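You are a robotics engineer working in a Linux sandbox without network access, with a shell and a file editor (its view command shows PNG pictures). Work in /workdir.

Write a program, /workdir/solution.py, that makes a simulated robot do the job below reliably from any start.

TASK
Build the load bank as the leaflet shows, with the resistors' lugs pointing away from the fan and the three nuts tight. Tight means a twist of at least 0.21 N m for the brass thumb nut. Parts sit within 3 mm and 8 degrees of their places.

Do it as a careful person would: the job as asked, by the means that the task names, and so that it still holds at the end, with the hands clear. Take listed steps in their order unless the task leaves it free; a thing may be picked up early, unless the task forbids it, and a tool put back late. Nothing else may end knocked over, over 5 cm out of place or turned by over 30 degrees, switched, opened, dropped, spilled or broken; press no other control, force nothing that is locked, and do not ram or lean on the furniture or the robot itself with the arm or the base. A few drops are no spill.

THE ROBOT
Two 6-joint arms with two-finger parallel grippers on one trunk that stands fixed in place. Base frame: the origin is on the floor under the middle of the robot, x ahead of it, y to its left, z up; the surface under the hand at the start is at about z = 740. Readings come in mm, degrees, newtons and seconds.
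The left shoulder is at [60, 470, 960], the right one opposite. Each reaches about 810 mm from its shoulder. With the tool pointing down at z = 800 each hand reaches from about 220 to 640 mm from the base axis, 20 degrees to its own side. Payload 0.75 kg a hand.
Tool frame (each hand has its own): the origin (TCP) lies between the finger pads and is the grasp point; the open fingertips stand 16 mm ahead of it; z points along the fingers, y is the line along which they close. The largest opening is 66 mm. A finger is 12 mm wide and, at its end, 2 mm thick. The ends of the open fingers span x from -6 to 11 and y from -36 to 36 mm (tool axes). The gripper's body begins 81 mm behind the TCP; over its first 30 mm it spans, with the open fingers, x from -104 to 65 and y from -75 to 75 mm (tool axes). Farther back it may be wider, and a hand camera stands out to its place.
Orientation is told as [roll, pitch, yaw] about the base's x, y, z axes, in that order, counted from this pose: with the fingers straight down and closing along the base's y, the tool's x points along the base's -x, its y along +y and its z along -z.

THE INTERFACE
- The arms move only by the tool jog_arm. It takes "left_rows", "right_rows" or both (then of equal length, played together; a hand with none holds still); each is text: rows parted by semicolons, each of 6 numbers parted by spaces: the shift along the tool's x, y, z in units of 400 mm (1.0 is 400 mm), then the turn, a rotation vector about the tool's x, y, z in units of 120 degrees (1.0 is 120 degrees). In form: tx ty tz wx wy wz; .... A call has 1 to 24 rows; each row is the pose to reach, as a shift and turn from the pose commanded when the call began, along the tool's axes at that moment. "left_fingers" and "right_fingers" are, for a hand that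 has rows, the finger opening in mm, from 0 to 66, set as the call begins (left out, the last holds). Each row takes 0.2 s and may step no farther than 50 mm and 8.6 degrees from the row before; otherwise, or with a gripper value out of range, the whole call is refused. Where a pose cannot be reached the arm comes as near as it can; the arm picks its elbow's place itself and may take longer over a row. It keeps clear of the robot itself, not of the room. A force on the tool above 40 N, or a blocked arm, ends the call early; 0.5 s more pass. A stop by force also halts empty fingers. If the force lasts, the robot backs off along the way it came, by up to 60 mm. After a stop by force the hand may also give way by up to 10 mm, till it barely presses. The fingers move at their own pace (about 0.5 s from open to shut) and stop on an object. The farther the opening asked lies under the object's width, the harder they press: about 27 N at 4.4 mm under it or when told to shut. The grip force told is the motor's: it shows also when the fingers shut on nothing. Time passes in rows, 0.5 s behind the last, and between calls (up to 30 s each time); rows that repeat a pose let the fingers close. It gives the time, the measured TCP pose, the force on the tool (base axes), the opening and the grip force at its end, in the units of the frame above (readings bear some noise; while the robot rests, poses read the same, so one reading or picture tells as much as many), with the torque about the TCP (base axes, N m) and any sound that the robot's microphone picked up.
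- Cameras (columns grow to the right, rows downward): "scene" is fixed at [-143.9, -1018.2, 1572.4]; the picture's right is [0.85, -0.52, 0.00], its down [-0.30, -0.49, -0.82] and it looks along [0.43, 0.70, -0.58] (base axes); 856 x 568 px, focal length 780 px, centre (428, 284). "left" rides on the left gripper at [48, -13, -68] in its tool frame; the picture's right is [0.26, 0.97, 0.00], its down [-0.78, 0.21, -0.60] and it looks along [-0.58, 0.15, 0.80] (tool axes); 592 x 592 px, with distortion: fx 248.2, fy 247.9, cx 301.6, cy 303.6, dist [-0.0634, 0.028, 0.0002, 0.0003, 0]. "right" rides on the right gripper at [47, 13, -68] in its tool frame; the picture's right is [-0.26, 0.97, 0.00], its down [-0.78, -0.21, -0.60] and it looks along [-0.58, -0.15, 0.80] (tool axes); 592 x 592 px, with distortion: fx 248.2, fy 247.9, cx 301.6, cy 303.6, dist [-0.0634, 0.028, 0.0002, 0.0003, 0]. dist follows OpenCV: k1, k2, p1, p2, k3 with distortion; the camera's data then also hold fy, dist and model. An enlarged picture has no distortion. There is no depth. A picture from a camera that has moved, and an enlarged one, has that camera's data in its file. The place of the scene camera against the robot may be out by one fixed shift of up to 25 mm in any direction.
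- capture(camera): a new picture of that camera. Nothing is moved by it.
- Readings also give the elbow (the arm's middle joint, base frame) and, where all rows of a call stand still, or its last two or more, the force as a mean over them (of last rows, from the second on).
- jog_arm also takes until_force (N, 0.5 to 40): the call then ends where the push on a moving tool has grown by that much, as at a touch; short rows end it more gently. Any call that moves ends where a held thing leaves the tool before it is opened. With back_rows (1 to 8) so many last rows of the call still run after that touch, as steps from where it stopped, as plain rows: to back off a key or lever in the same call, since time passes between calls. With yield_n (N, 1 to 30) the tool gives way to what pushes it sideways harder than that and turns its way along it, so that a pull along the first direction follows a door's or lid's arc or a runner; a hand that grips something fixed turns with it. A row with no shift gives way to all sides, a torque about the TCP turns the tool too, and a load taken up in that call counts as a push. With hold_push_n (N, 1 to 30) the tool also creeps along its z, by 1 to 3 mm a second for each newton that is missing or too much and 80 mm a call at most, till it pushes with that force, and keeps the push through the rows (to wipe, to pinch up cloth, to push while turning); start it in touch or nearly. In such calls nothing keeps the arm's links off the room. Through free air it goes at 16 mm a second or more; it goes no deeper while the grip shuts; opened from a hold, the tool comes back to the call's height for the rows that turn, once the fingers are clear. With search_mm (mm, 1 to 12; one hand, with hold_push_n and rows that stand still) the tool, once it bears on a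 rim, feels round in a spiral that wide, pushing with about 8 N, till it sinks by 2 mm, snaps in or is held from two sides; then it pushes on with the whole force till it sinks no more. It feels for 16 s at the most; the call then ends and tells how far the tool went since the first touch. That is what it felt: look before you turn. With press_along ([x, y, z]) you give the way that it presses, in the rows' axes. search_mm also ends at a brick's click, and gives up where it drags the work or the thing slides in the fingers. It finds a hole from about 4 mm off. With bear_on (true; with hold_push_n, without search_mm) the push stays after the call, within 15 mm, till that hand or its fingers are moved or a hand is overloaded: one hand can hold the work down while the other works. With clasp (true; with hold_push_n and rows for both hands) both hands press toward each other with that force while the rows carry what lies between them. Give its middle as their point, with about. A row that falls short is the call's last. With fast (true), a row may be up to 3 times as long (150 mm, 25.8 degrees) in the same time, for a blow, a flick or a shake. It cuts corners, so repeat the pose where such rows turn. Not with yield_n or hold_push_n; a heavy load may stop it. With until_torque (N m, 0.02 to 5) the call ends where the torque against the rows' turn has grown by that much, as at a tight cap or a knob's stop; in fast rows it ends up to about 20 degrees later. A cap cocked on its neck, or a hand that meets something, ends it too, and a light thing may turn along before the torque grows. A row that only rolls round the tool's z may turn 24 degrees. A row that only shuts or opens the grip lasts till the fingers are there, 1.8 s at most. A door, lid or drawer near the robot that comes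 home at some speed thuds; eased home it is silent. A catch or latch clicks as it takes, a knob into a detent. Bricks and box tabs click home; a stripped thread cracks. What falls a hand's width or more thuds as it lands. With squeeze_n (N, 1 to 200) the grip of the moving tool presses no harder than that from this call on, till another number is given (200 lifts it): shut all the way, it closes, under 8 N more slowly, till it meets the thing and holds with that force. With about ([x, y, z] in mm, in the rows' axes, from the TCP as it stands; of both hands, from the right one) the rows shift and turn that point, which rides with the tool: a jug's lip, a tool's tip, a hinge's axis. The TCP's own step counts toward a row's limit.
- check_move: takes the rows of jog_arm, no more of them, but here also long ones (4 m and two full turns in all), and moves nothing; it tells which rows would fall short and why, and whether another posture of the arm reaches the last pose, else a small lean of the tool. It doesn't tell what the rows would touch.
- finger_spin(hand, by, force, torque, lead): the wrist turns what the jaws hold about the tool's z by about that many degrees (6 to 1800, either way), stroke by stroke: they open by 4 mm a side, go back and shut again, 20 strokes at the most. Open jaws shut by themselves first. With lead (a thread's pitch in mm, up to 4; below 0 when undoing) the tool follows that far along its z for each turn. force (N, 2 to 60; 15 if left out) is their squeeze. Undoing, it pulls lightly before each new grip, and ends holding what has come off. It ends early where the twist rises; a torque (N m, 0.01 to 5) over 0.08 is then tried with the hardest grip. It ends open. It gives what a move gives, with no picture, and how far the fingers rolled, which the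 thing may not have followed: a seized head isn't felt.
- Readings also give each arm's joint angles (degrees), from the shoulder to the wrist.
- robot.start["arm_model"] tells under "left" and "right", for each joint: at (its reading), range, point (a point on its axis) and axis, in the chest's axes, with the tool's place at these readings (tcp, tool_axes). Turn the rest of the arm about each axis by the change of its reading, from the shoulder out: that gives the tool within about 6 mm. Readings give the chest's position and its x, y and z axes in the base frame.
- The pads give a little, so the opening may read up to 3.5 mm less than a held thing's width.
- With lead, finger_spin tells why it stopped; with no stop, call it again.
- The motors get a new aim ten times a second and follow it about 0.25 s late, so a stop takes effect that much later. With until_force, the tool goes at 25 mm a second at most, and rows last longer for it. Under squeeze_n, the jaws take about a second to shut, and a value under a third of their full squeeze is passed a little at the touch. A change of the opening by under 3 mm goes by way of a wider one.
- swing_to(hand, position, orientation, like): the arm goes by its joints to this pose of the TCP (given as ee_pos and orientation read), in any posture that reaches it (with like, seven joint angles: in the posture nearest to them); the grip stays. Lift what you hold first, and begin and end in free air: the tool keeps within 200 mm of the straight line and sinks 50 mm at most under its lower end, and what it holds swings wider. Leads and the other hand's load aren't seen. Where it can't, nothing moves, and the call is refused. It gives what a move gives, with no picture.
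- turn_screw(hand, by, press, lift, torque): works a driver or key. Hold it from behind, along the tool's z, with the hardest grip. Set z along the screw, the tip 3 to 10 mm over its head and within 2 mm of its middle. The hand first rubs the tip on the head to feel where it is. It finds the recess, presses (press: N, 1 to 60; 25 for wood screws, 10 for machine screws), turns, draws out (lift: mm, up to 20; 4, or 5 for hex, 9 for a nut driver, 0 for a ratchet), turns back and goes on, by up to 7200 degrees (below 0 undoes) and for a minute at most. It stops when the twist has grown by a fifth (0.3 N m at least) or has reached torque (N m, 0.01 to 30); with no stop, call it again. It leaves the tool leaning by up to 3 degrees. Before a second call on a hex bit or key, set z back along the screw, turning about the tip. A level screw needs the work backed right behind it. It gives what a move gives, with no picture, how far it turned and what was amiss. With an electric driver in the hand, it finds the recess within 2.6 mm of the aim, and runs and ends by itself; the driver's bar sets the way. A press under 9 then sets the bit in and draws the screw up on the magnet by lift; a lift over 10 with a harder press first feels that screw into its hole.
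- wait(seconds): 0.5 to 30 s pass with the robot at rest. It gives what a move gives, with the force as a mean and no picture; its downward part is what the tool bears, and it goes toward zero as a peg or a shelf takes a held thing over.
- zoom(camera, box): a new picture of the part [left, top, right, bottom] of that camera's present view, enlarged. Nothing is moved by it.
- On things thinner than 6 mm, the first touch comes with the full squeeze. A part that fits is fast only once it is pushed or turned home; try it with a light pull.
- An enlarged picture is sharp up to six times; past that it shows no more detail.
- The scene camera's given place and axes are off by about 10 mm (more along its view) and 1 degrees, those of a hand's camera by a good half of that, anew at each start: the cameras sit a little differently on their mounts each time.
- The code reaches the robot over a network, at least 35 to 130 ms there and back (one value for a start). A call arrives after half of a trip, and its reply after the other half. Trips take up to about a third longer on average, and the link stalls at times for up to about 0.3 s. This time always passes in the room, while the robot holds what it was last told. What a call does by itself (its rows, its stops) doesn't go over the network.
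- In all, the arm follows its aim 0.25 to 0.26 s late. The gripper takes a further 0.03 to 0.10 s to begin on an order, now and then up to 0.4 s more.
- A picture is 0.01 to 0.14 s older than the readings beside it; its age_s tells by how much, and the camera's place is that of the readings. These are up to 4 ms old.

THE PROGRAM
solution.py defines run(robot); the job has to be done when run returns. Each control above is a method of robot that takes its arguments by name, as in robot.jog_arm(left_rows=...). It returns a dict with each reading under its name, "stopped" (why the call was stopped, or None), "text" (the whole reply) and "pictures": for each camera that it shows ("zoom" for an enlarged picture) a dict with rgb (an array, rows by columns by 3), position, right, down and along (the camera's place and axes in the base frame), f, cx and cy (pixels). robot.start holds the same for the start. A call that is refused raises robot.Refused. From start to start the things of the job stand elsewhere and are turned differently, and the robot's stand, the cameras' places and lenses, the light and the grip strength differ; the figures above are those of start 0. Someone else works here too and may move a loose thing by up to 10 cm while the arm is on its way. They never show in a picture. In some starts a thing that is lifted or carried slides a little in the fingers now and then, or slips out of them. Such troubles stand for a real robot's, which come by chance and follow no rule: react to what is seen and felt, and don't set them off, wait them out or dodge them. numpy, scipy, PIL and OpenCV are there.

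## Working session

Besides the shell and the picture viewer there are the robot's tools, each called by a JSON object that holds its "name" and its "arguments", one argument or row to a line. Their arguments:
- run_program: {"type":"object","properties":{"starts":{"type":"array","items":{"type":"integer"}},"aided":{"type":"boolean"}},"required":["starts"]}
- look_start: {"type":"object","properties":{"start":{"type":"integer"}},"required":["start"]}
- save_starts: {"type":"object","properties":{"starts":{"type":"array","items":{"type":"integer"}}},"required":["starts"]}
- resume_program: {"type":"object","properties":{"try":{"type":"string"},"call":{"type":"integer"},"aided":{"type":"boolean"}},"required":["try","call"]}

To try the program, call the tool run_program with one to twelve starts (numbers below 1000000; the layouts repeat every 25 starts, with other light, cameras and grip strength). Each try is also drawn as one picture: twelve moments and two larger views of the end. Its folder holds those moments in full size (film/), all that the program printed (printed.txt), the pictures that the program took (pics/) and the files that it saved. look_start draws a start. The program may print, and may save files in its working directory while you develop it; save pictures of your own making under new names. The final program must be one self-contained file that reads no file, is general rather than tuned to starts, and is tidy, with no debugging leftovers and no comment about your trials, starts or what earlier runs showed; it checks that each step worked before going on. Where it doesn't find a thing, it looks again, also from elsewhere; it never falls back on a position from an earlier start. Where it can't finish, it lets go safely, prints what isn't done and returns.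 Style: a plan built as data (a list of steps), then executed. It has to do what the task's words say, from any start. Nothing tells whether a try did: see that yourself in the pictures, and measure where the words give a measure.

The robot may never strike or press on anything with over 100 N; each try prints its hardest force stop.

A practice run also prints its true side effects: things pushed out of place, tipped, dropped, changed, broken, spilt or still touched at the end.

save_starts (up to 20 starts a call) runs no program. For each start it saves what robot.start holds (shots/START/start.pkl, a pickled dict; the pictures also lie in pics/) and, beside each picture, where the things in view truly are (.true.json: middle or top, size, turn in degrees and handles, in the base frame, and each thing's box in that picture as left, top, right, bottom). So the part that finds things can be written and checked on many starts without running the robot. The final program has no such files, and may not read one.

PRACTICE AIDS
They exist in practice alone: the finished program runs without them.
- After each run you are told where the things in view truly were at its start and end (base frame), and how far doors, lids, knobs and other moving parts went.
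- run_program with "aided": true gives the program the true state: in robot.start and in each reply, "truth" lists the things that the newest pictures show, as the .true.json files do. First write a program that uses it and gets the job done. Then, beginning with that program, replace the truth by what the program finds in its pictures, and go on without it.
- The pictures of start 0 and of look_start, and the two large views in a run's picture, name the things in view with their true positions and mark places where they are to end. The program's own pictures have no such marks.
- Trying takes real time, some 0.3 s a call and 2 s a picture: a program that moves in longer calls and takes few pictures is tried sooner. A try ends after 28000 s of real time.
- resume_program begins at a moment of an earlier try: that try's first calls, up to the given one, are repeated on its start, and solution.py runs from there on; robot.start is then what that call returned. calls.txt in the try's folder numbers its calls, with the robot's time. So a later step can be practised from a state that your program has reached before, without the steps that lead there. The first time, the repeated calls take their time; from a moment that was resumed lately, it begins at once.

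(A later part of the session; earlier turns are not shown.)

View /workdir/runs/029_start75/film.png

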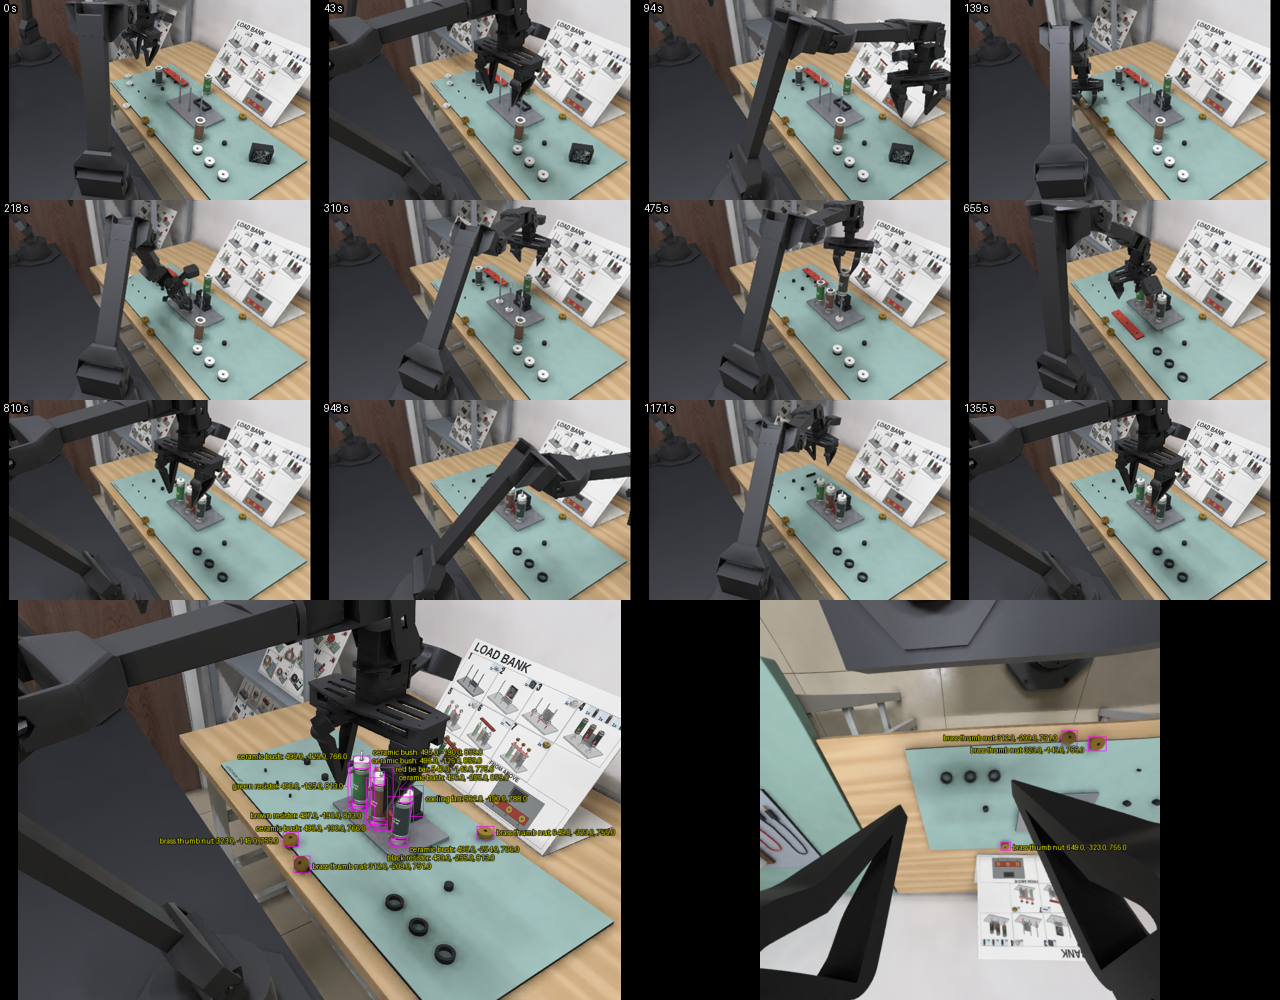

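```bash
cd /workdir; ls; wc -l src/*.py; ls runs | tail -30; df -h . | tail -1
```

```text
build.sh
dev
pics
runs
shots
show_truth.py
solution.py
src
start0
   227 src/10_geom.py
   204 src/20_kit.py
   188 src/30_vision.py
   296 src/35_survey.py
   446 src/40_arm.py
   202 src/50_plan.py
    59 src/60_steps.py
   175 src/70_cell.py
   166 src/75_watch.py
   264 src/80_hands.py
   192 src/85_nuts.py
   223 src/90_job.py
  2642 total
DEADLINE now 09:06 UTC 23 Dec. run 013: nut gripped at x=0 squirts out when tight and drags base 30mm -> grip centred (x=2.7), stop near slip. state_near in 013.
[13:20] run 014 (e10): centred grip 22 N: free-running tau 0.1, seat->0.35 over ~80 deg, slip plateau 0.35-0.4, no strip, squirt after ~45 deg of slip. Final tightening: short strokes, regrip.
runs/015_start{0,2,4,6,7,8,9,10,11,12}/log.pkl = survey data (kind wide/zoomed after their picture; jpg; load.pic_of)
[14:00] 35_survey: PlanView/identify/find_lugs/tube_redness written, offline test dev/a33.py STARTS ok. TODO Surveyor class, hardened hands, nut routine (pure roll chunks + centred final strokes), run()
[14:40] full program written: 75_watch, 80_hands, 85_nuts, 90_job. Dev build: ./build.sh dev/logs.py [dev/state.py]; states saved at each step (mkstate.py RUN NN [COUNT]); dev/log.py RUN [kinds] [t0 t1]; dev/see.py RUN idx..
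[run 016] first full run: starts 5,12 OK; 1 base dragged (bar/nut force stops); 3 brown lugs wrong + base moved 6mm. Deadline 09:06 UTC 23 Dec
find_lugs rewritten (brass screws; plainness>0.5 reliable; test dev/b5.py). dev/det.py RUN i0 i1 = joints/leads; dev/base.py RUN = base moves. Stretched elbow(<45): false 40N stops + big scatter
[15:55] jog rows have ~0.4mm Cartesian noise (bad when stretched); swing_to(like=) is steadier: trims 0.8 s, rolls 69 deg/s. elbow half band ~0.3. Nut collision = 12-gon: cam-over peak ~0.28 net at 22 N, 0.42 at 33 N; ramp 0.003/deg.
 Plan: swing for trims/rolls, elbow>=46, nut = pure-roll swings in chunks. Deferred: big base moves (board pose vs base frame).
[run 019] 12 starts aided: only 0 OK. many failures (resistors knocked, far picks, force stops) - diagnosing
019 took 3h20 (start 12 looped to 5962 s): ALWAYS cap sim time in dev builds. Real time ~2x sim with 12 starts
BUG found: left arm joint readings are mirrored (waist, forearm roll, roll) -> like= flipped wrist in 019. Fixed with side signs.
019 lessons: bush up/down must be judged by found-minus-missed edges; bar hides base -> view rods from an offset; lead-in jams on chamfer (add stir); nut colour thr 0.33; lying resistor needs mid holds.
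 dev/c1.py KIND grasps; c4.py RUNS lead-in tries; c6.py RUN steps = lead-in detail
026_start19
026_start20
026_start21
026_start22
026_start23
026_start24
028_start38
028_start43
028_start46
028_start48
028_start51
028_start52
028_start54
028_start56
028_start57
028_start58
028_start60
028_start61
029_start40
029_start42
029_start44
029_start45
029_start47
029_start59
029_start62
029_start73
029_start75
029_start78
029_start81
029_start83
/dev/vda        252G  3.4G   78G   5% /
```

```bash
cd /workdir; cat src/70_cell.py src/75_watch.py
```

```text
# ======================================================================================
# Getting about.
# ======================================================================================

LOW, HIGH = 50, 112  # levels that clear the small parts, and a standing resistor
GATES = np.array([(-98, y, 0) for y in ROD_Y] + [(x, y, 0) for x in (-70, -10, 55) for y in (-152, 152)])


def aim(arm, point, lean=0.0, yaw=0.0):
    """A tool pose at a point of the robot's frame, leaning away from the arm's shoulder."""
    away = heading(np.asarray(point) - SHOULDER[arm.name])
    return shift(point) @ turn(Z, away) @ turn(Y, -lean) @ turn(Z, yaw) @ DOWN


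class Cell:
    """The robot, its two arms and what is known about the things on the bench."""

    def __init__(self, robot):
        self.robot, self.last, self.things = robot, dict(robot.start), []
        self.arms = [Arm(self, name) for name in ("right", "left")]
        self.active, self.failures, self.looks = None, [], 0
        BENCH.lay(UPRIGHT)

    def call(self, control, **arguments):
        reply = getattr(self.robot, control)(**arguments)
        self.last.update(reply)
        return reply

    def note(self, kind, arm, **details):
        pass

    def lacking(self, kind=None):
        """Whether fewer parts (of a kind) are known than the kit has."""
        return any(sum(thing.kind is k for thing in self.things) < k.count
                   for k in ([kind] if kind else KINDS.values()))

    def rebase(self, pose):
        """Tells everything anew in the kit's frame, after the base has slid to a pose."""
        for arm in self.arms:
            arm.deviation.rebase(pose)
        for thing in self.things:
            thing.pose = inv(pose) @ thing.pose
        BENCH.lay(inv(pose) @ BENCH.pose)

    @staticmethod
    def rest_posture(arm):
        return joint_angles(arm.name, aim(arm, (270, 440 * arm.side, 1070)))

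    def wake(self):
        """Calibrates each hand's camera and finds the kit with it."""
        for arm in self.arms:
            arm.swing(self.rest_posture(arm))
        for arm in self.arms:
            s = arm.side
            for point, lean, yaw in (((330, 250 * s, 990), -10, 40 * s), ((380, 330 * s, 1000), -15, 0)):
                arm.sweep(joint_angles(arm.name, aim(arm, point, lean, yaw)))
                if arm.calibrate_camera() > 0.7:
                    break
            for point, lean, yaw in (((400, 130 * s, 1060), -8, -20 * s), ((400, 60 * s, 1040), 0, 30 * s),
                                     ((430, 260 * s, 1080), 0, -50 * s)):
                arm.sweep(joint_angles(arm.name, aim(arm, point, lean, yaw)))
                arm.deviation = Deviation(arm.name, np.eye(4))
                picture = arm.picture()
                frame = find_kit(picture)
                if frame is not None:
                    arm.deviation = Deviation(arm.name, frame)
                    if arm.register(picture, rough=True):
                        arm.register(picture)
                        arm.board = board_colour(picture, plan_grid(BOARD_X, BOARD_Y, 0, 5))
                        break
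            else:
                raise Stuck(f"the {arm.name} hand cannot find the kit")
            self.active = arm
            self.park(arm)

    def lowest(self, arm, T, holding=True):
        """Height of the lowest point of the hand and of what it holds."""
        points = hand_shape(round(arm.width), arm.camera_y).corners
        if holding and arm.held is not None:
            points = np.r_[points, apply(arm.in_hand, arm.held.shape.corners)]
        return apply(T, points)[:, 2].min()

    def raised(self, arm, T, level):
        """Joints at which the hand is over T and clears a level; drawn in if the reach needs it."""
        bend = min(STRETCHED, arm.joints(T)[2] - 0.5)
        T = up(max(0, level - self.lowest(arm, T)), T)
        inward = unit((arm.shoulder - place(T)) * (1, 1, 0))
        qs = arm.joints(shift(np.outer(np.arange(0, 200, 2), inward)) @ T)
        return qs[np.argmax(qs[:, 2] > max(bend, JOINT_LOW[2]))]

    def route(self, arm, start, end, level):
        """Joint waypoints between two postures: up to the level, across, and down."""
        ramps = []
        for q in start, end:
            T = arm.pose_at(q)
            low = self.lowest(arm, T)
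            heights = np.linspace(low, level, int((level - low) / 25) + 2)[1:] if level > low + 3 else []
            ramps.append([q] + [self.raised(arm, T, z) for z in heights])
        across = np.linspace(ramps[0][-1], ramps[1][-1], 7)[1:-1]
        across = [q if self.lowest(arm, T) > level - 5 else self.raised(arm, T, level)
                  for q, T in zip(across, arm.pose_at(across))]
        return np.array(ramps[0] + across + ramps[1][::-1])

    def low_routes(self, arm, q):
        """Routes on which a part stays near the board, so that it would not fall far: straight
        to its goal, or to a gate beside the base at which it is raised."""
        goal = arm.pose_at(q)
        start, end = (apply(T @ arm.in_hand, arm.held.shape.middle) * (1, 1, 0) for T in (arm.pose, goal))
        height = self.lowest(arm, goal)
        gates = sorted(GATES, key=lambda gate: norm(gate - start) + 1.3 * norm(gate - end))
        for level in (LOW, HIGH)[self.lacking():]:
            if height < level + 15:
                yield self.route(arm, arm.q, q, level)
            for gate in gates[:6]:
                via = arm.joints(shift(gate - end + (level - height) * Z) @ goal)
                if strain(via) < strain(q) + 1.5:
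                    yield np.r_[self.route(arm, arm.q, via, level), self.route(arm, via, q, max(level, height + 8))]

    def route_room(self, arm, path, width):
        """The least clearance on a path, leaving out what its ends have to put up with."""
        space, rooms = Space(self.things, [arm.held]), []
        for q, T in zip(path, arm.pose_at(path)):
            room = space.room(arm, T, width, q)
            if arm.held is not None:
                room = min(room, space.around(arm.held.shape, T @ arm.in_hand))
            rooms.append(room)
        gone = np.r_[0, np.cumsum(arm.lengths(path))]
        ends = np.minimum(rooms[0] + 0.1 * gone, rooms[-1] + 0.1 * (gone[-1] - gone))
        return np.min(np.where(np.array(rooms) < ends - 1, rooms, 30))

    def travel(self, arm, q, width=None):
        """Brings an arm to the joint angles, high enough to pass over everything."""
        if self.active not in (None, arm):
            self.park(self.active)
        self.active = arm
        far = arm.lengths(np.array([arm.q, q]))[0] > 90
        low = self.low_routes(arm, q) if far and arm.held and self.lowest(arm, arm.pose) < HIGH - 20 else ()
        direct = (self.route(arm, arm.q, q, level) for level in (0, LOW + 10)[2 * far:] + (HIGH, 165, 205, 250))
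        best = -np.inf, None
        for corners in itertools.chain(low, direct):
            room = self.route_room(arm, arm.spaced(corners, 16), max(width or 0, arm.width))
            best = max(best, (room, corners), key=lambda option: option[0])
            if room > 14:
                break
        self.note("travel", arm, room=best[0], level=len(best[1]))
        arm.follow(arm.spaced(best[1], 26 if arm.held else 36, ease=True), fingers=width)

    def look_at(self, point, distance=350, yaw=0, arms=None):
        """Brings a camera over a point, with the hand turned by about yaw. Gives its arm."""
        yaws, leans, extras = np.mgrid[-90:91:15, -25:46:5, 0:121:40].reshape(3, -1)
        R = turn(Z, yaw + yaws) @ turn(Y, -leans) @ DOWN
        slant = angle_between(R[:, :3, :3] @ CLEAR_VIEW, -Z)
        options = []
        for arm in arms or self.arms:
            tools = shift(point) @ R @ shift(-place(arm.mount) - np.outer(distance + extras, CLEAR_VIEW))
            qs = arm.joints(tools)
            costs = (strain(qs) + np.square(slant / 30) + np.square(yaws / 50) + extras / 80
                     + 0.3 * (arm is not self.active))
            options += [(cost, arm, T, q) for cost, T, q in zip(costs, tools, qs) if np.isfinite(cost)]
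        space = Space(self.things)
        for _, arm, T, q in sorted(options, key=lambda option: option[0]):
            if self.lowest(arm, T) > 110 and space.room(arm, T, OPEN, q) > 18:
                self.travel(arm, q, OPEN)
                return arm
        return None

    def park(self, arm):
        self.travel(arm, self.rest_posture(arm))
        self.active = None


class Stuck(Exception):
    """The job cannot go on."""


# ======================================================================================
# Keeping track of the parts.
# ======================================================================================

# Places to look at and turns of the hand: first those that cover the board, then others.
OVERVIEW = [((-75, y, 0), 0) for y in (340, 170, 0, -170, -340)]
FURTHER = ([((50, y, 0), 0) for y in (-260, -90, 90, 260)] + [((-110, 470, 0), 0), ((-110, -470, 0), 0)]
           + [((x, y, 0), yaw) for yaw in (50, -50) for x in (-130, 30) for y in (-400, -200, 0, 200, 400)])


class Watcher(Cell):
    """Finds the parts, and notices when they are no longer where they were."""

    @property
    def loose(self):
        return [thing for thing in self.things if thing.step is None]

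    def sight(self, arm, thing, reach=14, coloured=False):
        """Fits a resting thing in a close picture; if asked, only where its colour is right."""
        picture = arm.close_up(thing.corners, reach)
        if picture is None:
            return Fit(thing.pose)
        arm.aimed(picture, thing)
        ray = unit(thing.middle - picture.eye)
        guesses = [shift(d * ray) @ thing.pose for d in (0, -3, 3, -7, 7)]
        slack = 2 if abs(thing.pose[2, 2]) > 0.99 else 6
        prior = information(8, 8, 4, slack, slack, 8)
        fit = find_shape(picture, TUBE if thing.shape is RESISTOR else thing.shape, guesses, reach, prior)
        if thing.shape is RESISTOR and fit.quality > 0.4:
            fit.pose = self.with_lugs(thing, picture, fit.pose)
        elif fit.quality > 0.4 and thing.step is None:
            fit = right_way_up(picture, thing.kind, fit, 6)
        self.note("sight", arm, name=thing.kind.name, quality=fit.quality, fit=fit.pose, guess=thing.pose)
        if thing.shape is BUSH and looks_like(KINDS["nut"], picture, fit.pose, arm.board):
            return Fit(thing.pose)
        return fit if not coloured or looks_like(thing.kind, picture, fit.pose, arm.board, True) else Fit(thing.pose)

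    @staticmethod
    def with_lugs(thing, picture, T):
        """A tube's pose with its lugs where the picture, or else an earlier one, has them."""
        turned, plainness = find_lugs(picture, T)
        if plainness > 0.5 or not thing.lugs:
            thing.lugs = plainness > 0.5
            return turned
        return T

    def note_tint(self, arm, thing, picture):
        red, squareness = tube_redness(picture, thing.pose)
        thing.tints.append((red - (arm.board[0] - arm.board[1]), squareness))

    def notice(self, arm, centre, radius):
        """Brings the map up to date within a radius. Gives the spots that it cannot explain."""
        self.looks += 1
        picture = arm.picture()
        arm.register(picture)
        board = board_colour(picture, plan_grid(BOARD_X, BOARD_Y, 0, 4))
        arm.board = arm.board if board is None else board
        picture.blockers = picture.blockers[:1]
        view = PlanView(picture, arm.board)
        for thing in self.loose:
            presence = view.presence(thing)
            small = thing.kind.name in ("bush", "nut")
            if presence is not None and thing.rise <= 45 and (
                    presence < 0.55 or small and not looks_like(thing.kind, picture, thing.pose, arm.board)):
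                self.look_again(arm, thing)
        for thing in self.things:
            view.cover(thing)
        puzzles = []
        while (spot := view.next_spot(centre, radius)) is not None and len(puzzles) < 10:
            close = arm.close_up(np.array([spot, spot + (picture.eye - spot) * 0.1]), 72)
            thing = close and identify(view, arm.aimed(close, Thing(None, None)), spot)
            self.note("spot", arm, spot=spot, name=thing and thing.kind.name, fit=thing and thing.pose)
            if thing is None:
                puzzles.append(spot)
                continue
            if thing.shape is RESISTOR:
                thing.pose = self.with_lugs(thing, close, thing.pose)
            if self.enter(thing):
                view.cover(thing)
        for thing in self.loose:
            if thing.shape is RESISTOR:
                self.note_tint(arm, thing, arm.aimed(picture, thing))
                near = norm((thing.middle - centre)[:2]) < radius
                if near and not thing.lugs and picture.shows(thing.middle[None])[0]:
                    fit = self.sight(arm, thing)
                    thing.pose = fit.pose if thing.lugs else thing.pose
        return [spot for spot in puzzles if view.seen[view.index(spot)]]

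    def look_again(self, arm, thing):
        """Keeps a doubtful thing in the map only if a close picture shows it."""
        fit = self.sight(arm, thing, coloured=True)
        if fit.quality > thing.kind.plain - 0.05:
            thing.pose = levelled(thing.kind, grounded(thing.shape, fit.pose, place(arm.pose @ arm.mount)))
        else:
            self.things.remove(thing)

    def enter(self, thing):
        """Puts a thing into the map, in place of loose ones that would lie inside it."""
        inside = [other for other in self.things if gap(thing.shape, thing.pose, other.shape, other.pose) < -4]
        if any(other.step or other.shape.radius > 1.5 * thing.shape.radius for other in inside):
            return False
        self.things = [other for other in self.things if other not in inside] + [thing]
        return True

    def search(self, views, enough, distance=350):
        """Looks at one place after another, and closely at what puzzles it, until enough()."""
        puzzles = []
        for point, yaw in views:
            if enough():
                return
            arm = self.look_at(np.array(point, float), distance, yaw)
            puzzles += self.notice(arm, np.array(point), 330) if arm else []
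        visited = []
        for spot in puzzles:
            taken = [thing.middle for thing in self.things] + visited
            if not enough() and len(visited) < 5 and all(norm((spot - p)[:2]) > 35 for p in taken):
                visited.append(spot)
                arm = self.look_at(spot, 280)
                if arm:
                    self.notice(arm, spot, 140)

    def survey(self):
        self.search(OVERVIEW, lambda: not self.lacking() and self.looks >= len(OVERVIEW))
        self.search(FURTHER[:6], lambda: not self.lacking())

    def seek(self, kind, near=None):
        """Looks for the missing parts of a kind: where one was last, then all over."""
        def enough():
            return not self.lacking(kind)

        if near is not None:
            self.search([(np.r_[near[:2], 0] + off, yaw) for off, yaw in (
                ((0, 0, 0), 0), ((-70, 90, 0), 25), ((-70, -90, 0), -25))], enough, 320)
        self.search(OVERVIEW, enough)
        self.search(FURTHER[:6], enough)
        self.search(FURTHER[6:], enough, 290)

    def lose(self, thing):
        """Takes a thing that is not where it was out of the map, and looks for it anew."""
        self.things.remove(thing)
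        self.seek(thing.kind, thing.middle)

    def find_base(self):
        """Measures where on the board the base has come to stand."""
        starts = [(shift(x, y, 0) @ turn(Z, yaw), ROUGH[-4:])
                  for x in (0, 12, 24, 36) for yaw in (0, -6, 6) for y in (0, -10, 10)]
        for yaw in (0, 40, -40):
            arm = self.look_at(np.zeros(3), 330, yaw)
            if arm is not None:
                picture = arm.picture()
                arm.register(picture, BENCH.board)
                fit = arm.locate(picture, BASE, starts, (20, 10, 6))[0]
                self.note("base", arm, quality=fit.quality, count=fit.count, fit=fit.pose, bench=BENCH.pose)
                if fit.quality > 0.72 and fit.count > 60:
                    return self.rebase(shift(place(fit.pose) * (1, 1, 0)) @ turn(Z, heading(fit.pose[:3, 0])))
        raise Stuck("the base cannot be made out")

    def study_resistors(self):
        """Looks from other sides at each resistor whose colour or lugs have not shown yet."""
        for off in (0, 190), (0, -190), (-150, 0), (70, 0), (60, 110), (60, -110):
            for thing in self.loose:
                known = thing.lugs and max(squareness for _, squareness in thing.tints) > 0.34
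                if thing.shape is RESISTOR and thing in self.things and not known:
                    self.search([(np.r_[thing.middle[:2] + off, 0], 0)], lambda: False)
```

```bash
cd /workdir; cat src/80_hands.py src/85_nuts.py
```

```text
# ======================================================================================
# Taking parts and putting them in.
# ======================================================================================

class Handler(Watcher):
    """The moves of one carry."""

    def check_hold(self, arm, also=np.zeros((0, 3))):
        """Measures how the held thing lies in the fingers, in a picture that also holds some
        points. Gives the picture, or None if the thing cannot be made out."""
        thing, tool = arm.held, arm.pose
        pose, pinch = tool @ arm.in_hand, apply(tool, GRIP)
        picture = arm.aimed(arm.close_up(np.r_[apply(pose, thing.shape.corners), also], 9), thing)
        M = both(tool).T @ carried(pinch - place(pose))
        prior = M.T @ information(3, 0.4, 3, 1.5, 8, 3) @ M
        fit = Fit(pose)
        for good, reach, angles in (1, 8, [0]), (0.88, 8, (-4, 4, -9, 9, -16, 16)), (0.55, 15, range(-48, 49, 6)):
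            if fit.quality < good:
                guesses = about(pinch, turn(tool[:3, 1], np.array(angles, float))) @ pose
                other = find_shape(picture, thing.shape, guesses, reach, prior, tool[:3, [0, 2]].T, tries=5)
                fit = max(fit, other, key=lambda f: f.quality)
        self.note("hold", arm, name=thing.kind.name, quality=fit.quality, fit=fit.pose, guess=pose)
        if fit.quality < 0.4:
            return None
        thing.pose = self.with_lugs(thing, picture, fit.pose) if thing.shape is RESISTOR else fit.pose
        arm.in_hand = inv(tool) @ thing.pose
        return picture

    def take(self, leg):
        """Picks the thing up. Tells whether it is in the hand."""
        arm, thing = leg.arm, leg.thing
        planned = thing.pose @ leg.grasp
        clear = max(45, thing.corners[:, 2].max() + 12 - apply(planned, GRIP)[2], thing.rise)
        self.travel(arm, self.raised(arm, planned, self.lowest(arm, planned) + clear), leg.opening)
        arm.register(arm.picture())
        fit = self.sight(arm, thing)
        if fit.quality < 0.45:
            self.failures.append(planned)
            return self.lose(thing)
        thing.pose = fit.pose
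        goal = thing.pose @ leg.grasp
        change = difference(goal, planned)
        if norm(change[:2]) > 9 or norm(change[3:]) > 12:
            return False
        self.failures.append(planned)
        above = max(22, min(clear, thing.corners[:, 2].max() + 8 - apply(goal, GRIP)[2]))
        arm.line(up(above, goal))
        arm.settle(up(above, goal), (1.3, 1.3, 4, 2, 2, 2), tries=4)
        arm.line(up(1, goal), 6)
        arm.settle(goal, (1, 1, 0.8, 1.5, 1.5, 1.5), tries=5)
        self.note("at grasp", arm, goal=goal)
        in_hand = inv(arm.pose) @ thing.pose
        arm.fingers(0, rows=3)
        self.note("shut", arm, force=arm.read("gripper_force"))
        if not leg.width - 5 < arm.width < leg.width + 3:
            arm.fingers(leg.opening)
            arm.line(up(above, goal))
            return self.lose(thing)
        self.failures.pop()
        arm.in_hand = shift(0, -apply(in_hand, apply(leg.grasp, GRIP))[1], 0) @ in_hand
        arm.held, arm.held_width, rise = thing, arm.width, thing.rise
        arm.line(up(rise, goal), 10 if rise <= 45 else 6)
        picture = self.check_hold(arm)
        if picture and thing.shape is RESISTOR:
            self.note_tint(arm, thing, picture)
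        elif picture and (pose := right_way_up(picture, thing.kind, Fit(thing.pose), 8).pose) is not thing.pose:
            arm.in_hand = inv(arm.pose) @ pose
            self.note("wrong way up", arm)
            self.descend(arm, goal)
            self.release(arm, 45)
            return False
        return True

    def slide_base(self, leg):
        """Takes the base by a rod and draws it along the board."""
        arm, rod = leg.arm, leg.thing
        start, end = rod.pose @ leg.grasp @ shift(4 * Z), leg.station.pose @ leg.grasp @ shift(4 * Z)
        self.travel(arm, arm.joints(up(rod.rise, start)), leg.opening)
        arm.register(arm.picture(), BASE)
        arm.settle(up(rod.rise, start), (2, 2, 5, 2, 2, 2), tries=4)
        arm.line(start)
        arm.settle(start, (1.5, 1.5, 3, 2, 2, 2), tries=4)
        arm.fingers(0, rows=3)
        before = arm.pose
        try:
            arm.line(end, 2.5)
            arm.line(shift(0.6 * (place(end) - place(arm.pose)) * (1, 1, 0)) @ end, 2.5)  # the soft arm trails
            arm.trim()
        finally:
            self.rebase(shift((place(arm.pose) - place(before)) * (1, 1, 0)))
        self.note("slid", arm, bench=BENCH.pose, width=arm.width)
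        arm.fingers(leg.opening)
        arm.line(up(rod.rise, arm.pose))

    def descend(self, arm, tool, step=6.0):
        """Lowers the tool to a pose. Gives by how much it stays above it."""
        arm.line(tool, step)
        self.note("descend", arm, goal=tool)
        return place(arm.pose)[2] - place(tool)[2]

    def release(self, arm, rise):
        tool, width = arm.pose, arm.held_width
        arm.held.pose, arm.held = tool @ arm.in_hand, None
        arm.fingers(width + 10.5, rows=3)
        self.note("released", arm)
        arm.line(up(rise, tool))

    def set_down(self, arm, station):
        """Leaves the held thing at a station on the board."""
        thing = arm.held
        self.travel(arm, arm.joints(up(30, station.pose @ inv(arm.in_hand))))
        arm.register(arm.picture())
        self.check_hold(arm)
        goal = station.pose @ inv(arm.in_hand)
        goal = up(max(0, 0.5 - self.lowest(arm, goal, holding=False)), goal)
        arm.line(up(8, goal))
        arm.settle(up(8, goal), (3, 3, 3, 1, 1, 3), tries=3)
        for depth in (-1.5, -5, -9):
            if self.descend(arm, up(depth, goal), 3) > 1.5:
                break
        self.release(arm, station.rise)
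        thing.pose = levelled(thing.kind, up(-thing.corners[:, 2].min(), thing.pose))

    def put_away(self, leg, origin):
        """Sets down what the hand holds in an open place, or else where it came from."""
        station = Planner(self.arms, self.things, leg.thing).drop_off(leg)
        self.set_down(leg.arm, station or Station(origin))

    def can_bring(self, arm, poses, room=0.5):
        """Whether the held thing, as it now lies in the fingers, can be brought to the poses."""
        tools, space = np.array(poses) @ inv(arm.in_hand), Space(self.things, [arm.held])
        qs = arm.joints(tools)
        return (np.all((qs > JOINT_LOW - 3) & (qs < JOINT_HIGH + 3))
                and min(space.room(arm, T, arm.width, q) for T, q in zip(tools, qs)) > room)

    def viewpoint(self, arm, step, entry):
        """A pose for the held part, nearly over its place, from which the rods show past it."""
        rods = [y for y in ROD_Y if step.kind.shape.hulls[0].distance(apply(inv(entry), (ROD_X, y, ROD_TOP))) < 2]
        marks = np.array([(ROD_X, y, ROD_TOP - z) for y in rods for z in (0, 5, 10)])
        aside = [p for r in (12, 24, 36) for z in (16, 28) for p in ring_points(r, z, 8)] if rods else []
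        options, lens = [], arm.lens
        for off in [(0, 0, 16)] + aside:
            pose = shift(off) @ entry
            tool = pose @ inv(arm.in_hand)
            lens.pose = tool @ arm.mount
            lens.blockers = [(fingers(arm.width), tool, 2.5), (arm.held.shape, pose, 3.5)]
            hidden = 1 - lens.shows(marks, 30).mean() if rods else 0
            options.append((60 * hidden + norm(off), pose))
        options.sort(key=lambda option: option[0])
        return next((pose for _, pose in options[:12] if self.can_bring(arm, [pose], 6)), up(16, entry))

    def lead_in(self, arm, step, entry, rest):
        """Brings the held part over its rod or pocket and a short way in. Tells whether it is."""
        def sunk():
            return step.entry - apply(arm.pose @ arm.in_hand, step.mouth)[2]

        guide = np.array([np.r_[place(entry)[:2], step.entry - 30]])
        depth = min(8.0, place(entry)[2] - place(rest)[2] + 1.5)
        slack = 0.45, 0.45, 2.5, 1.2, 1.2, min(1.2, 40 / step.kind.shape.radius)
        for dx, dy in (0, 0), (0, 0), (1.4, 0), (-1.4, 0), (0, 1.4), (0, -1.4):
            if not self.can_bring(arm, [up(5, entry), rest], -2):
                return False
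            self.travel(arm, arm.joints(self.viewpoint(arm, step, entry) @ inv(arm.in_hand)))
            arm.register(arm.picture(), BASE)
            picture = self.check_hold(arm, guide)
            if picture is None or not self.can_bring(arm, [up(5, entry), rest]):
                return False
            arm.register(picture, BASE)
            goal = shift(dx, dy, 5) @ entry @ inv(arm.in_hand)
            if norm((place(goal) - place(arm.pose))[:2]) > 7:
                arm.line(up(10, goal), 6)
            arm.line(up(3, goal), 5)
            left = arm.settle(goal, slack, apply(arm.in_hand, step.mouth), tries=14)
            self.note("lined up", arm, left=left, goal=goal)
            before = arm.in_hand
            self.check_hold(arm, guide)
            if left > 3.5 or norm(apply(arm.in_hand, step.mouth) - apply(before, step.mouth)) > 1.2:
                continue
            arm.plunge(depth - sunk())
            for radius in 1.2, 2.2:
                if sunk() < 0.6 * depth:
                    self.note("blocked", arm, sunk=sunk())
                    arm.stir(radius)
                    self.note("stirred", arm, sunk=sunk())
            if step.tighten:
                self.catch_thread(arm, step)
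            self.check_hold(arm, guide)
            beside, above, turned = step.miss(arm.held.pose)
            self.note("led in", arm, beside=beside, depth=sunk(), turned=turned)
            if beside < 4 and sunk() > 0.55 * depth:
                return True
            arm.line(up(18, arm.pose), 6)
        return False

    def catch_thread(self, arm, step):
        """Turns a nut a little while it bears on its rod."""
        for angles in np.linspace(-6, -48, 8), np.linspace(6, 48, 8):
            path = arm.joints(up(-1.5, about(place(step.seat), turn(Z, angles)) @ arm.pose))
            space = Space(self.things, [arm.held])
            if np.isfinite(strain(path)).all() and space.room(arm, arm.pose_at(path[-1]), arm.width, path[-1]) > 3:
                return arm.follow(path)

    def lower(self, arm, step, rest):
        """Takes a part that its rod or pocket leads down to where it is to be let go."""
        for _ in range(3):
            goal = rest @ inv(arm.in_hand)
            left = place(arm.pose)[2] - place(goal)[2]
            heights = [*np.linspace(left, 11, int(left / 40) + 2)[1:]] * bool(left > 20) + [-1.5]
            for height in heights:
                if self.descend(arm, up(height, goal), 6 if height > 0 else 3) > 7:
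                    break
                if height == 11:
                    arm.settle(up(height, goal), (0.9, 0.9, 3, 1.2, 1.2, 1.5), apply(arm.in_hand, step.mouth), 4)
            self.check_hold(arm)
            if place(arm.held.pose)[2] < place(rest)[2] + 2.5:
                return
            goal = up(place(arm.held.pose)[2] - place(rest)[2] + 2.5, rest) @ inv(arm.in_hand)
            arm.settle(goal, (0.5, 0.5, 1.5, 1, 1, 1.2), apply(arm.in_hand, step.mouth), tries=6)

    def put_in(self, leg, step):
        """Builds the held part in and lets it go. Tells whether it came so far."""
        arm, rest = leg.arm, leg.station.pose
        seat = up(step.seat[2, 3] - rest[2, 3], rest)
        if not self.lead_in(arm, step, up(step.entry - step.floor, seat), rest):
            self.failures.append(rest @ leg.grasp)
            return False
        if not step.tighten:
            self.lower(arm, step, rest)
        self.release(arm, leg.station.rise)
        leg.thing.pose = rest if step.tighten else seat
        return True

    def inspect(self, step, thing, arm=None):
        """Looks for a part at its seat, from where an arm is and then from elsewhere. Marks it
        as built in if it is; else notes where it is, or takes it out of the map."""
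        expected, seen, likely, thing.lugs = thing.pose, None, False, False
        for yaw in (None, 0, 45, -45)[arm is None:]:
            if yaw is not None:
                arm = self.look_at(thing.middle, 215, yaw)
                if arm is None:
                    continue
            arm.register(arm.picture(), BASE)
            fit = self.sight(arm, thing, 9)
            self.note("inspect", arm, quality=fit.quality, count=fit.count, miss=step.miss(fit.pose))
            if fit.quality < thing.kind.plain - 0.1 or fit.count < 25:
                continue
            if thing.shape is RESISTOR and not thing.lugs:
                likely |= step.is_met_by(shift(place(fit.pose) - place(expected)) @ expected)
            elif step.is_met_by(fit.pose):
                seen, likely = None, True
                break
            elif seen is None:
                seen = fit.pose
            else:
                break
        if seen is not None:
            thing.pose = seen
        elif likely:
            thing.pose, thing.step = expected, step
        else:
            self.things.remove(thing)
        return thing.step is step


# ======================================================================================
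# Turning the nuts.
# ======================================================================================

TIGHT, AMPLE = 0.21, 0.30  # N m: what the job asks for, and where the hand stops turning


class NutTurner:
    """Runs a nut down its rod and pulls it tight, stroke by stroke. A stroke takes the hand
    from the angle -span to +span, clockwise. The twist is read at the wrist's last joint."""

    OPENING = 39.0

    def __init__(self, cell, arm, thing, lean, span):
        self.cell, self.arm, self.thing, self.lean, self.span = cell, arm, thing, lean, span
        self.away = heading(thing.middle - arm.shoulder)
        self.free = []  # twists that were read while the nut ran freely
        self.gaps = []  # how far it stood over the tie bar at each stroke

    @property
    def gap(self):
        return place(self.thing.pose)[2] - self.thing.step.floor

    @property
    def rim(self):
        return place(self.thing.pose) + (HUB + NUT_HEIGHT) / 2 * Z

    def measure(self, reach=7):
        """Finds the nut against the hand."""
        fit = self.cell.sight(self.arm, self.thing, reach)
        if fit.quality < 0.4:
            fit = self.cell.sight(self.arm, self.thing, 18)
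        if fit.quality < 0.4:
            raise Stopped("the nut cannot be made out")
        self.thing.pose = shift(apply(fit.pose, (0, 0, NUT_HEIGHT)) - NUT_HEIGHT * Z)

    def approach(self):
        """Brings the open fingers down round the nut."""
        arm = self.arm
        self.thing.pose = up(np.clip(self.gap, 0, 8), self.thing.step.seat)
        self.cell.travel(arm, arm.joints(up(34, self.tool(-self.span))), self.OPENING + 5)
        arm.register(arm.picture(), BASE)
        self.measure()
        above = up(15, self.tool(-self.span))
        arm.line(above)
        arm.settle(above, (2, 2, 3, 1.5, 1.5, 5), tries=4)
        arm.line(up(2, self.tool(-self.span)), 5)

    def grip(self, angle):
        """Centres the hand on the nut and shuts it."""
        arm = self.arm
        for _ in range(3):
            self.measure()
            before = arm.pose
            left = arm.settle(self.tool(angle), self.SLACK, self.PIVOT, tries=8)
            if left < 1.5 and norm(place(arm.pose) - place(before)) < 6:
                break
        if left > 2.5:
            raise Stopped("the hand cannot be centred on the nut")
        if arm.way[:5].any():
            arm.trim()
        arm.fingers(0)
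        self.cell.note("nut grip", arm, gap=self.gap, left=left, force=arm.read("gripper_force"), lean=self.lean)
        if not 24 < arm.width < 31:
            raise Stopped("the fingers did not shut on the nut")

    def stroke(self, press):
        """Turns the nut by one stroke, and goes back open. Gives the greatest twist it bore."""
        arm, angle, twists = self.arm, -self.span, [0.0]
        self.grip(angle)
        width = arm.width
        while angle < self.span and arm.width > width - 2.6 and not self.enough(twists):
            goal = min(angle + self.pace(twists), self.span)
            self.wind(angle, goal, press)
            angle, press = goal, 0
            twists.append((arm.twist - np.median(self.free + [self.FRICTION] * 2)) / np.cos(np.radians(self.lean)))
            if self.runs_free(twists[-1]):
                self.free.append(arm.twist)
        self.cell.note("stroke", arm, twists=np.array(twists), off=difference(arm.pose, self.tool(angle))[:3])
        arm.fingers(self.OPENING)
        if place(arm.pose)[2] < place(self.tool(angle))[2] - 2.5:
            arm.settle(self.tool(angle), (2, 2, 2, 3, 3, 9), tries=3)
        self.wind(angle, -self.span)
        return max(twists)

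    def back_off(self):
        """Undoes a nut that snags before it is down."""
        self.wind(-self.span, self.span)
        self.grip(self.span)
        self.wind(self.span, -self.span)
        self.arm.fingers(self.OPENING)

    def descent(self, angle):
        """How far the nut has come down in the last strokes, which add up to over an angle."""
        n = int(angle / 2 / self.span) + 1
        if len(self.gaps) < n + 2:
            return np.inf
        return np.mean(self.gaps[-n - 2:-n]) - np.mean(self.gaps[-2:])

    def screw(self):
        """Tells whether the nut ends seated and tight."""
        self.approach()
        pulls, snags = [], 0
        for _ in range(int(2160 / self.span) + 8):
            if snags > 2 or self.is_tight(pulls):
                break
            twist = self.stroke(press=3 * (self.gap > 2 and self.descent(600) < 0.7))
            self.gaps.append(self.gap)
            if self.gap > 2.8 and twist > self.SNAG:
                self.back_off()
                snags += 1
            elif self.gap < 2.8 and twist > self.FIRM:
                pulls.append(twist)
        self.arm.fingers(self.OPENING + 5)
        self.arm.line(up(24, self.arm.pose))
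        self.cell.note("nut done", self.arm, best=max(pulls, default=0), gap=self.gap)
        return self.is_tight(pulls)


class Roller(NutTurner):
    """For a nut that the hand can stand over: only the wrist's last joint turns."""

    SLACK, PIVOT = (0.8, 0.8, 1.8, 1.5, 1.5, 6), GRIP[2] * Z
    FRICTION, FIRM, SNAG = 0.08, 0.18, 0.25

    def tool(self, angle):
        return (shift(self.rim) @ turn(Z, self.away) @ turn(Y, -self.lean) @ DOWN
                @ turn(Z, angle) @ shift(0, 0, 3.5 - GRIP[2]))

    def wind(self, start, end, press=0):
        if press:
            self.arm.plunge(press)
        self.arm.roll(end - start)

    def pace(self, twists):
        return 7 if max(twists[-3:]) > 0.09 or len(twists) < 3 and self.gap < 1.7 else 22 if self.gap < 2.3 else 81

    def runs_free(self, twist):
        return twist < 0.07

    def enough(self, twists):
        """Whether the twist is ample, or the fingers have ridden over the knurl."""
        rides = max(twists) > TIGHT - 0.04 and twists[-1] < max(twists) - 0.11
        return rides or np.mean(twists[-2:]) > AMPLE or twists[-1] > AMPLE + 0.05

    def is_tight(self, pulls):
        return max(pulls, default=0) > (AMPLE - 0.03 if len(pulls) < 3 else TIGHT + 0.02)


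class Swinger(NutTurner):
    """For a far nut: the hand leans back, and the whole arm swings it round the rod. The twist
    is read less well so; the nut is turned on until it has come down no farther for a whole
    turn, with the fingers riding over its knurl, which takes more than the twist asked for."""

    SLACK, PIVOT = (1.3, 1.3, 1.8, 1.5, 1.5, 3), GRIP
    FRICTION, FIRM, SNAG = 0.0, 0.08, 0.38

    def tool(self, angle):
        return shift(self.rim) @ turn(Z, self.away - angle) @ turn(Y, -self.lean) @ DOWN @ shift(2 * Z - GRIP)

    def wind(self, start, end, press=0):
        n = int(abs(end - start) / 7) + 1
        angles = start + (end - start) * (eased(n) if n > 3 else np.arange(1, n + 1) / n)
        self.arm.follow(self.arm.joints(up(-press, self.tool(angles))))

    def pace(self, twists):
        return 2 * self.span if self.gap > 0.9 and self.descent(360) > 0.6 else self.span / 3

    def runs_free(self, twist):
        return self.gap > 1.5

    def enough(self, twists):
        return max(twists) > 2 * AMPLE

    def is_tight(self, pulls):
        return len(pulls) >= 2 and self.gap < 2.2 and self.descent(400) < 0.45


def nut_turner(cell, thing):
    """The better way, arm and posture in which to turn a nut."""
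    options = []
    for arm in cell.arms:
        turners = [(np.square(lean / 11), Roller(cell, arm, thing, lean, 161.0)) for lean in range(6)]
        turners += [(0.15 + 30 / span + np.square((lean - 36) / 15), Swinger(cell, arm, thing, lean, span))
                    for lean in (33, 38, 43) for span in (40.0, 45.0, 50.0, 55.0, 60.0)]
        for cost, turner in turners:
            ends = (0.0,) if isinstance(turner, Roller) else (-turner.span, 0.0, turner.span)
            cost += strain(arm.joints(turner.tool(np.array(ends)))).max() + 0.2 * (arm is not cell.active)
            options.append((cost, turner))
    return min(options, key=lambda option: option[0])[1]
```

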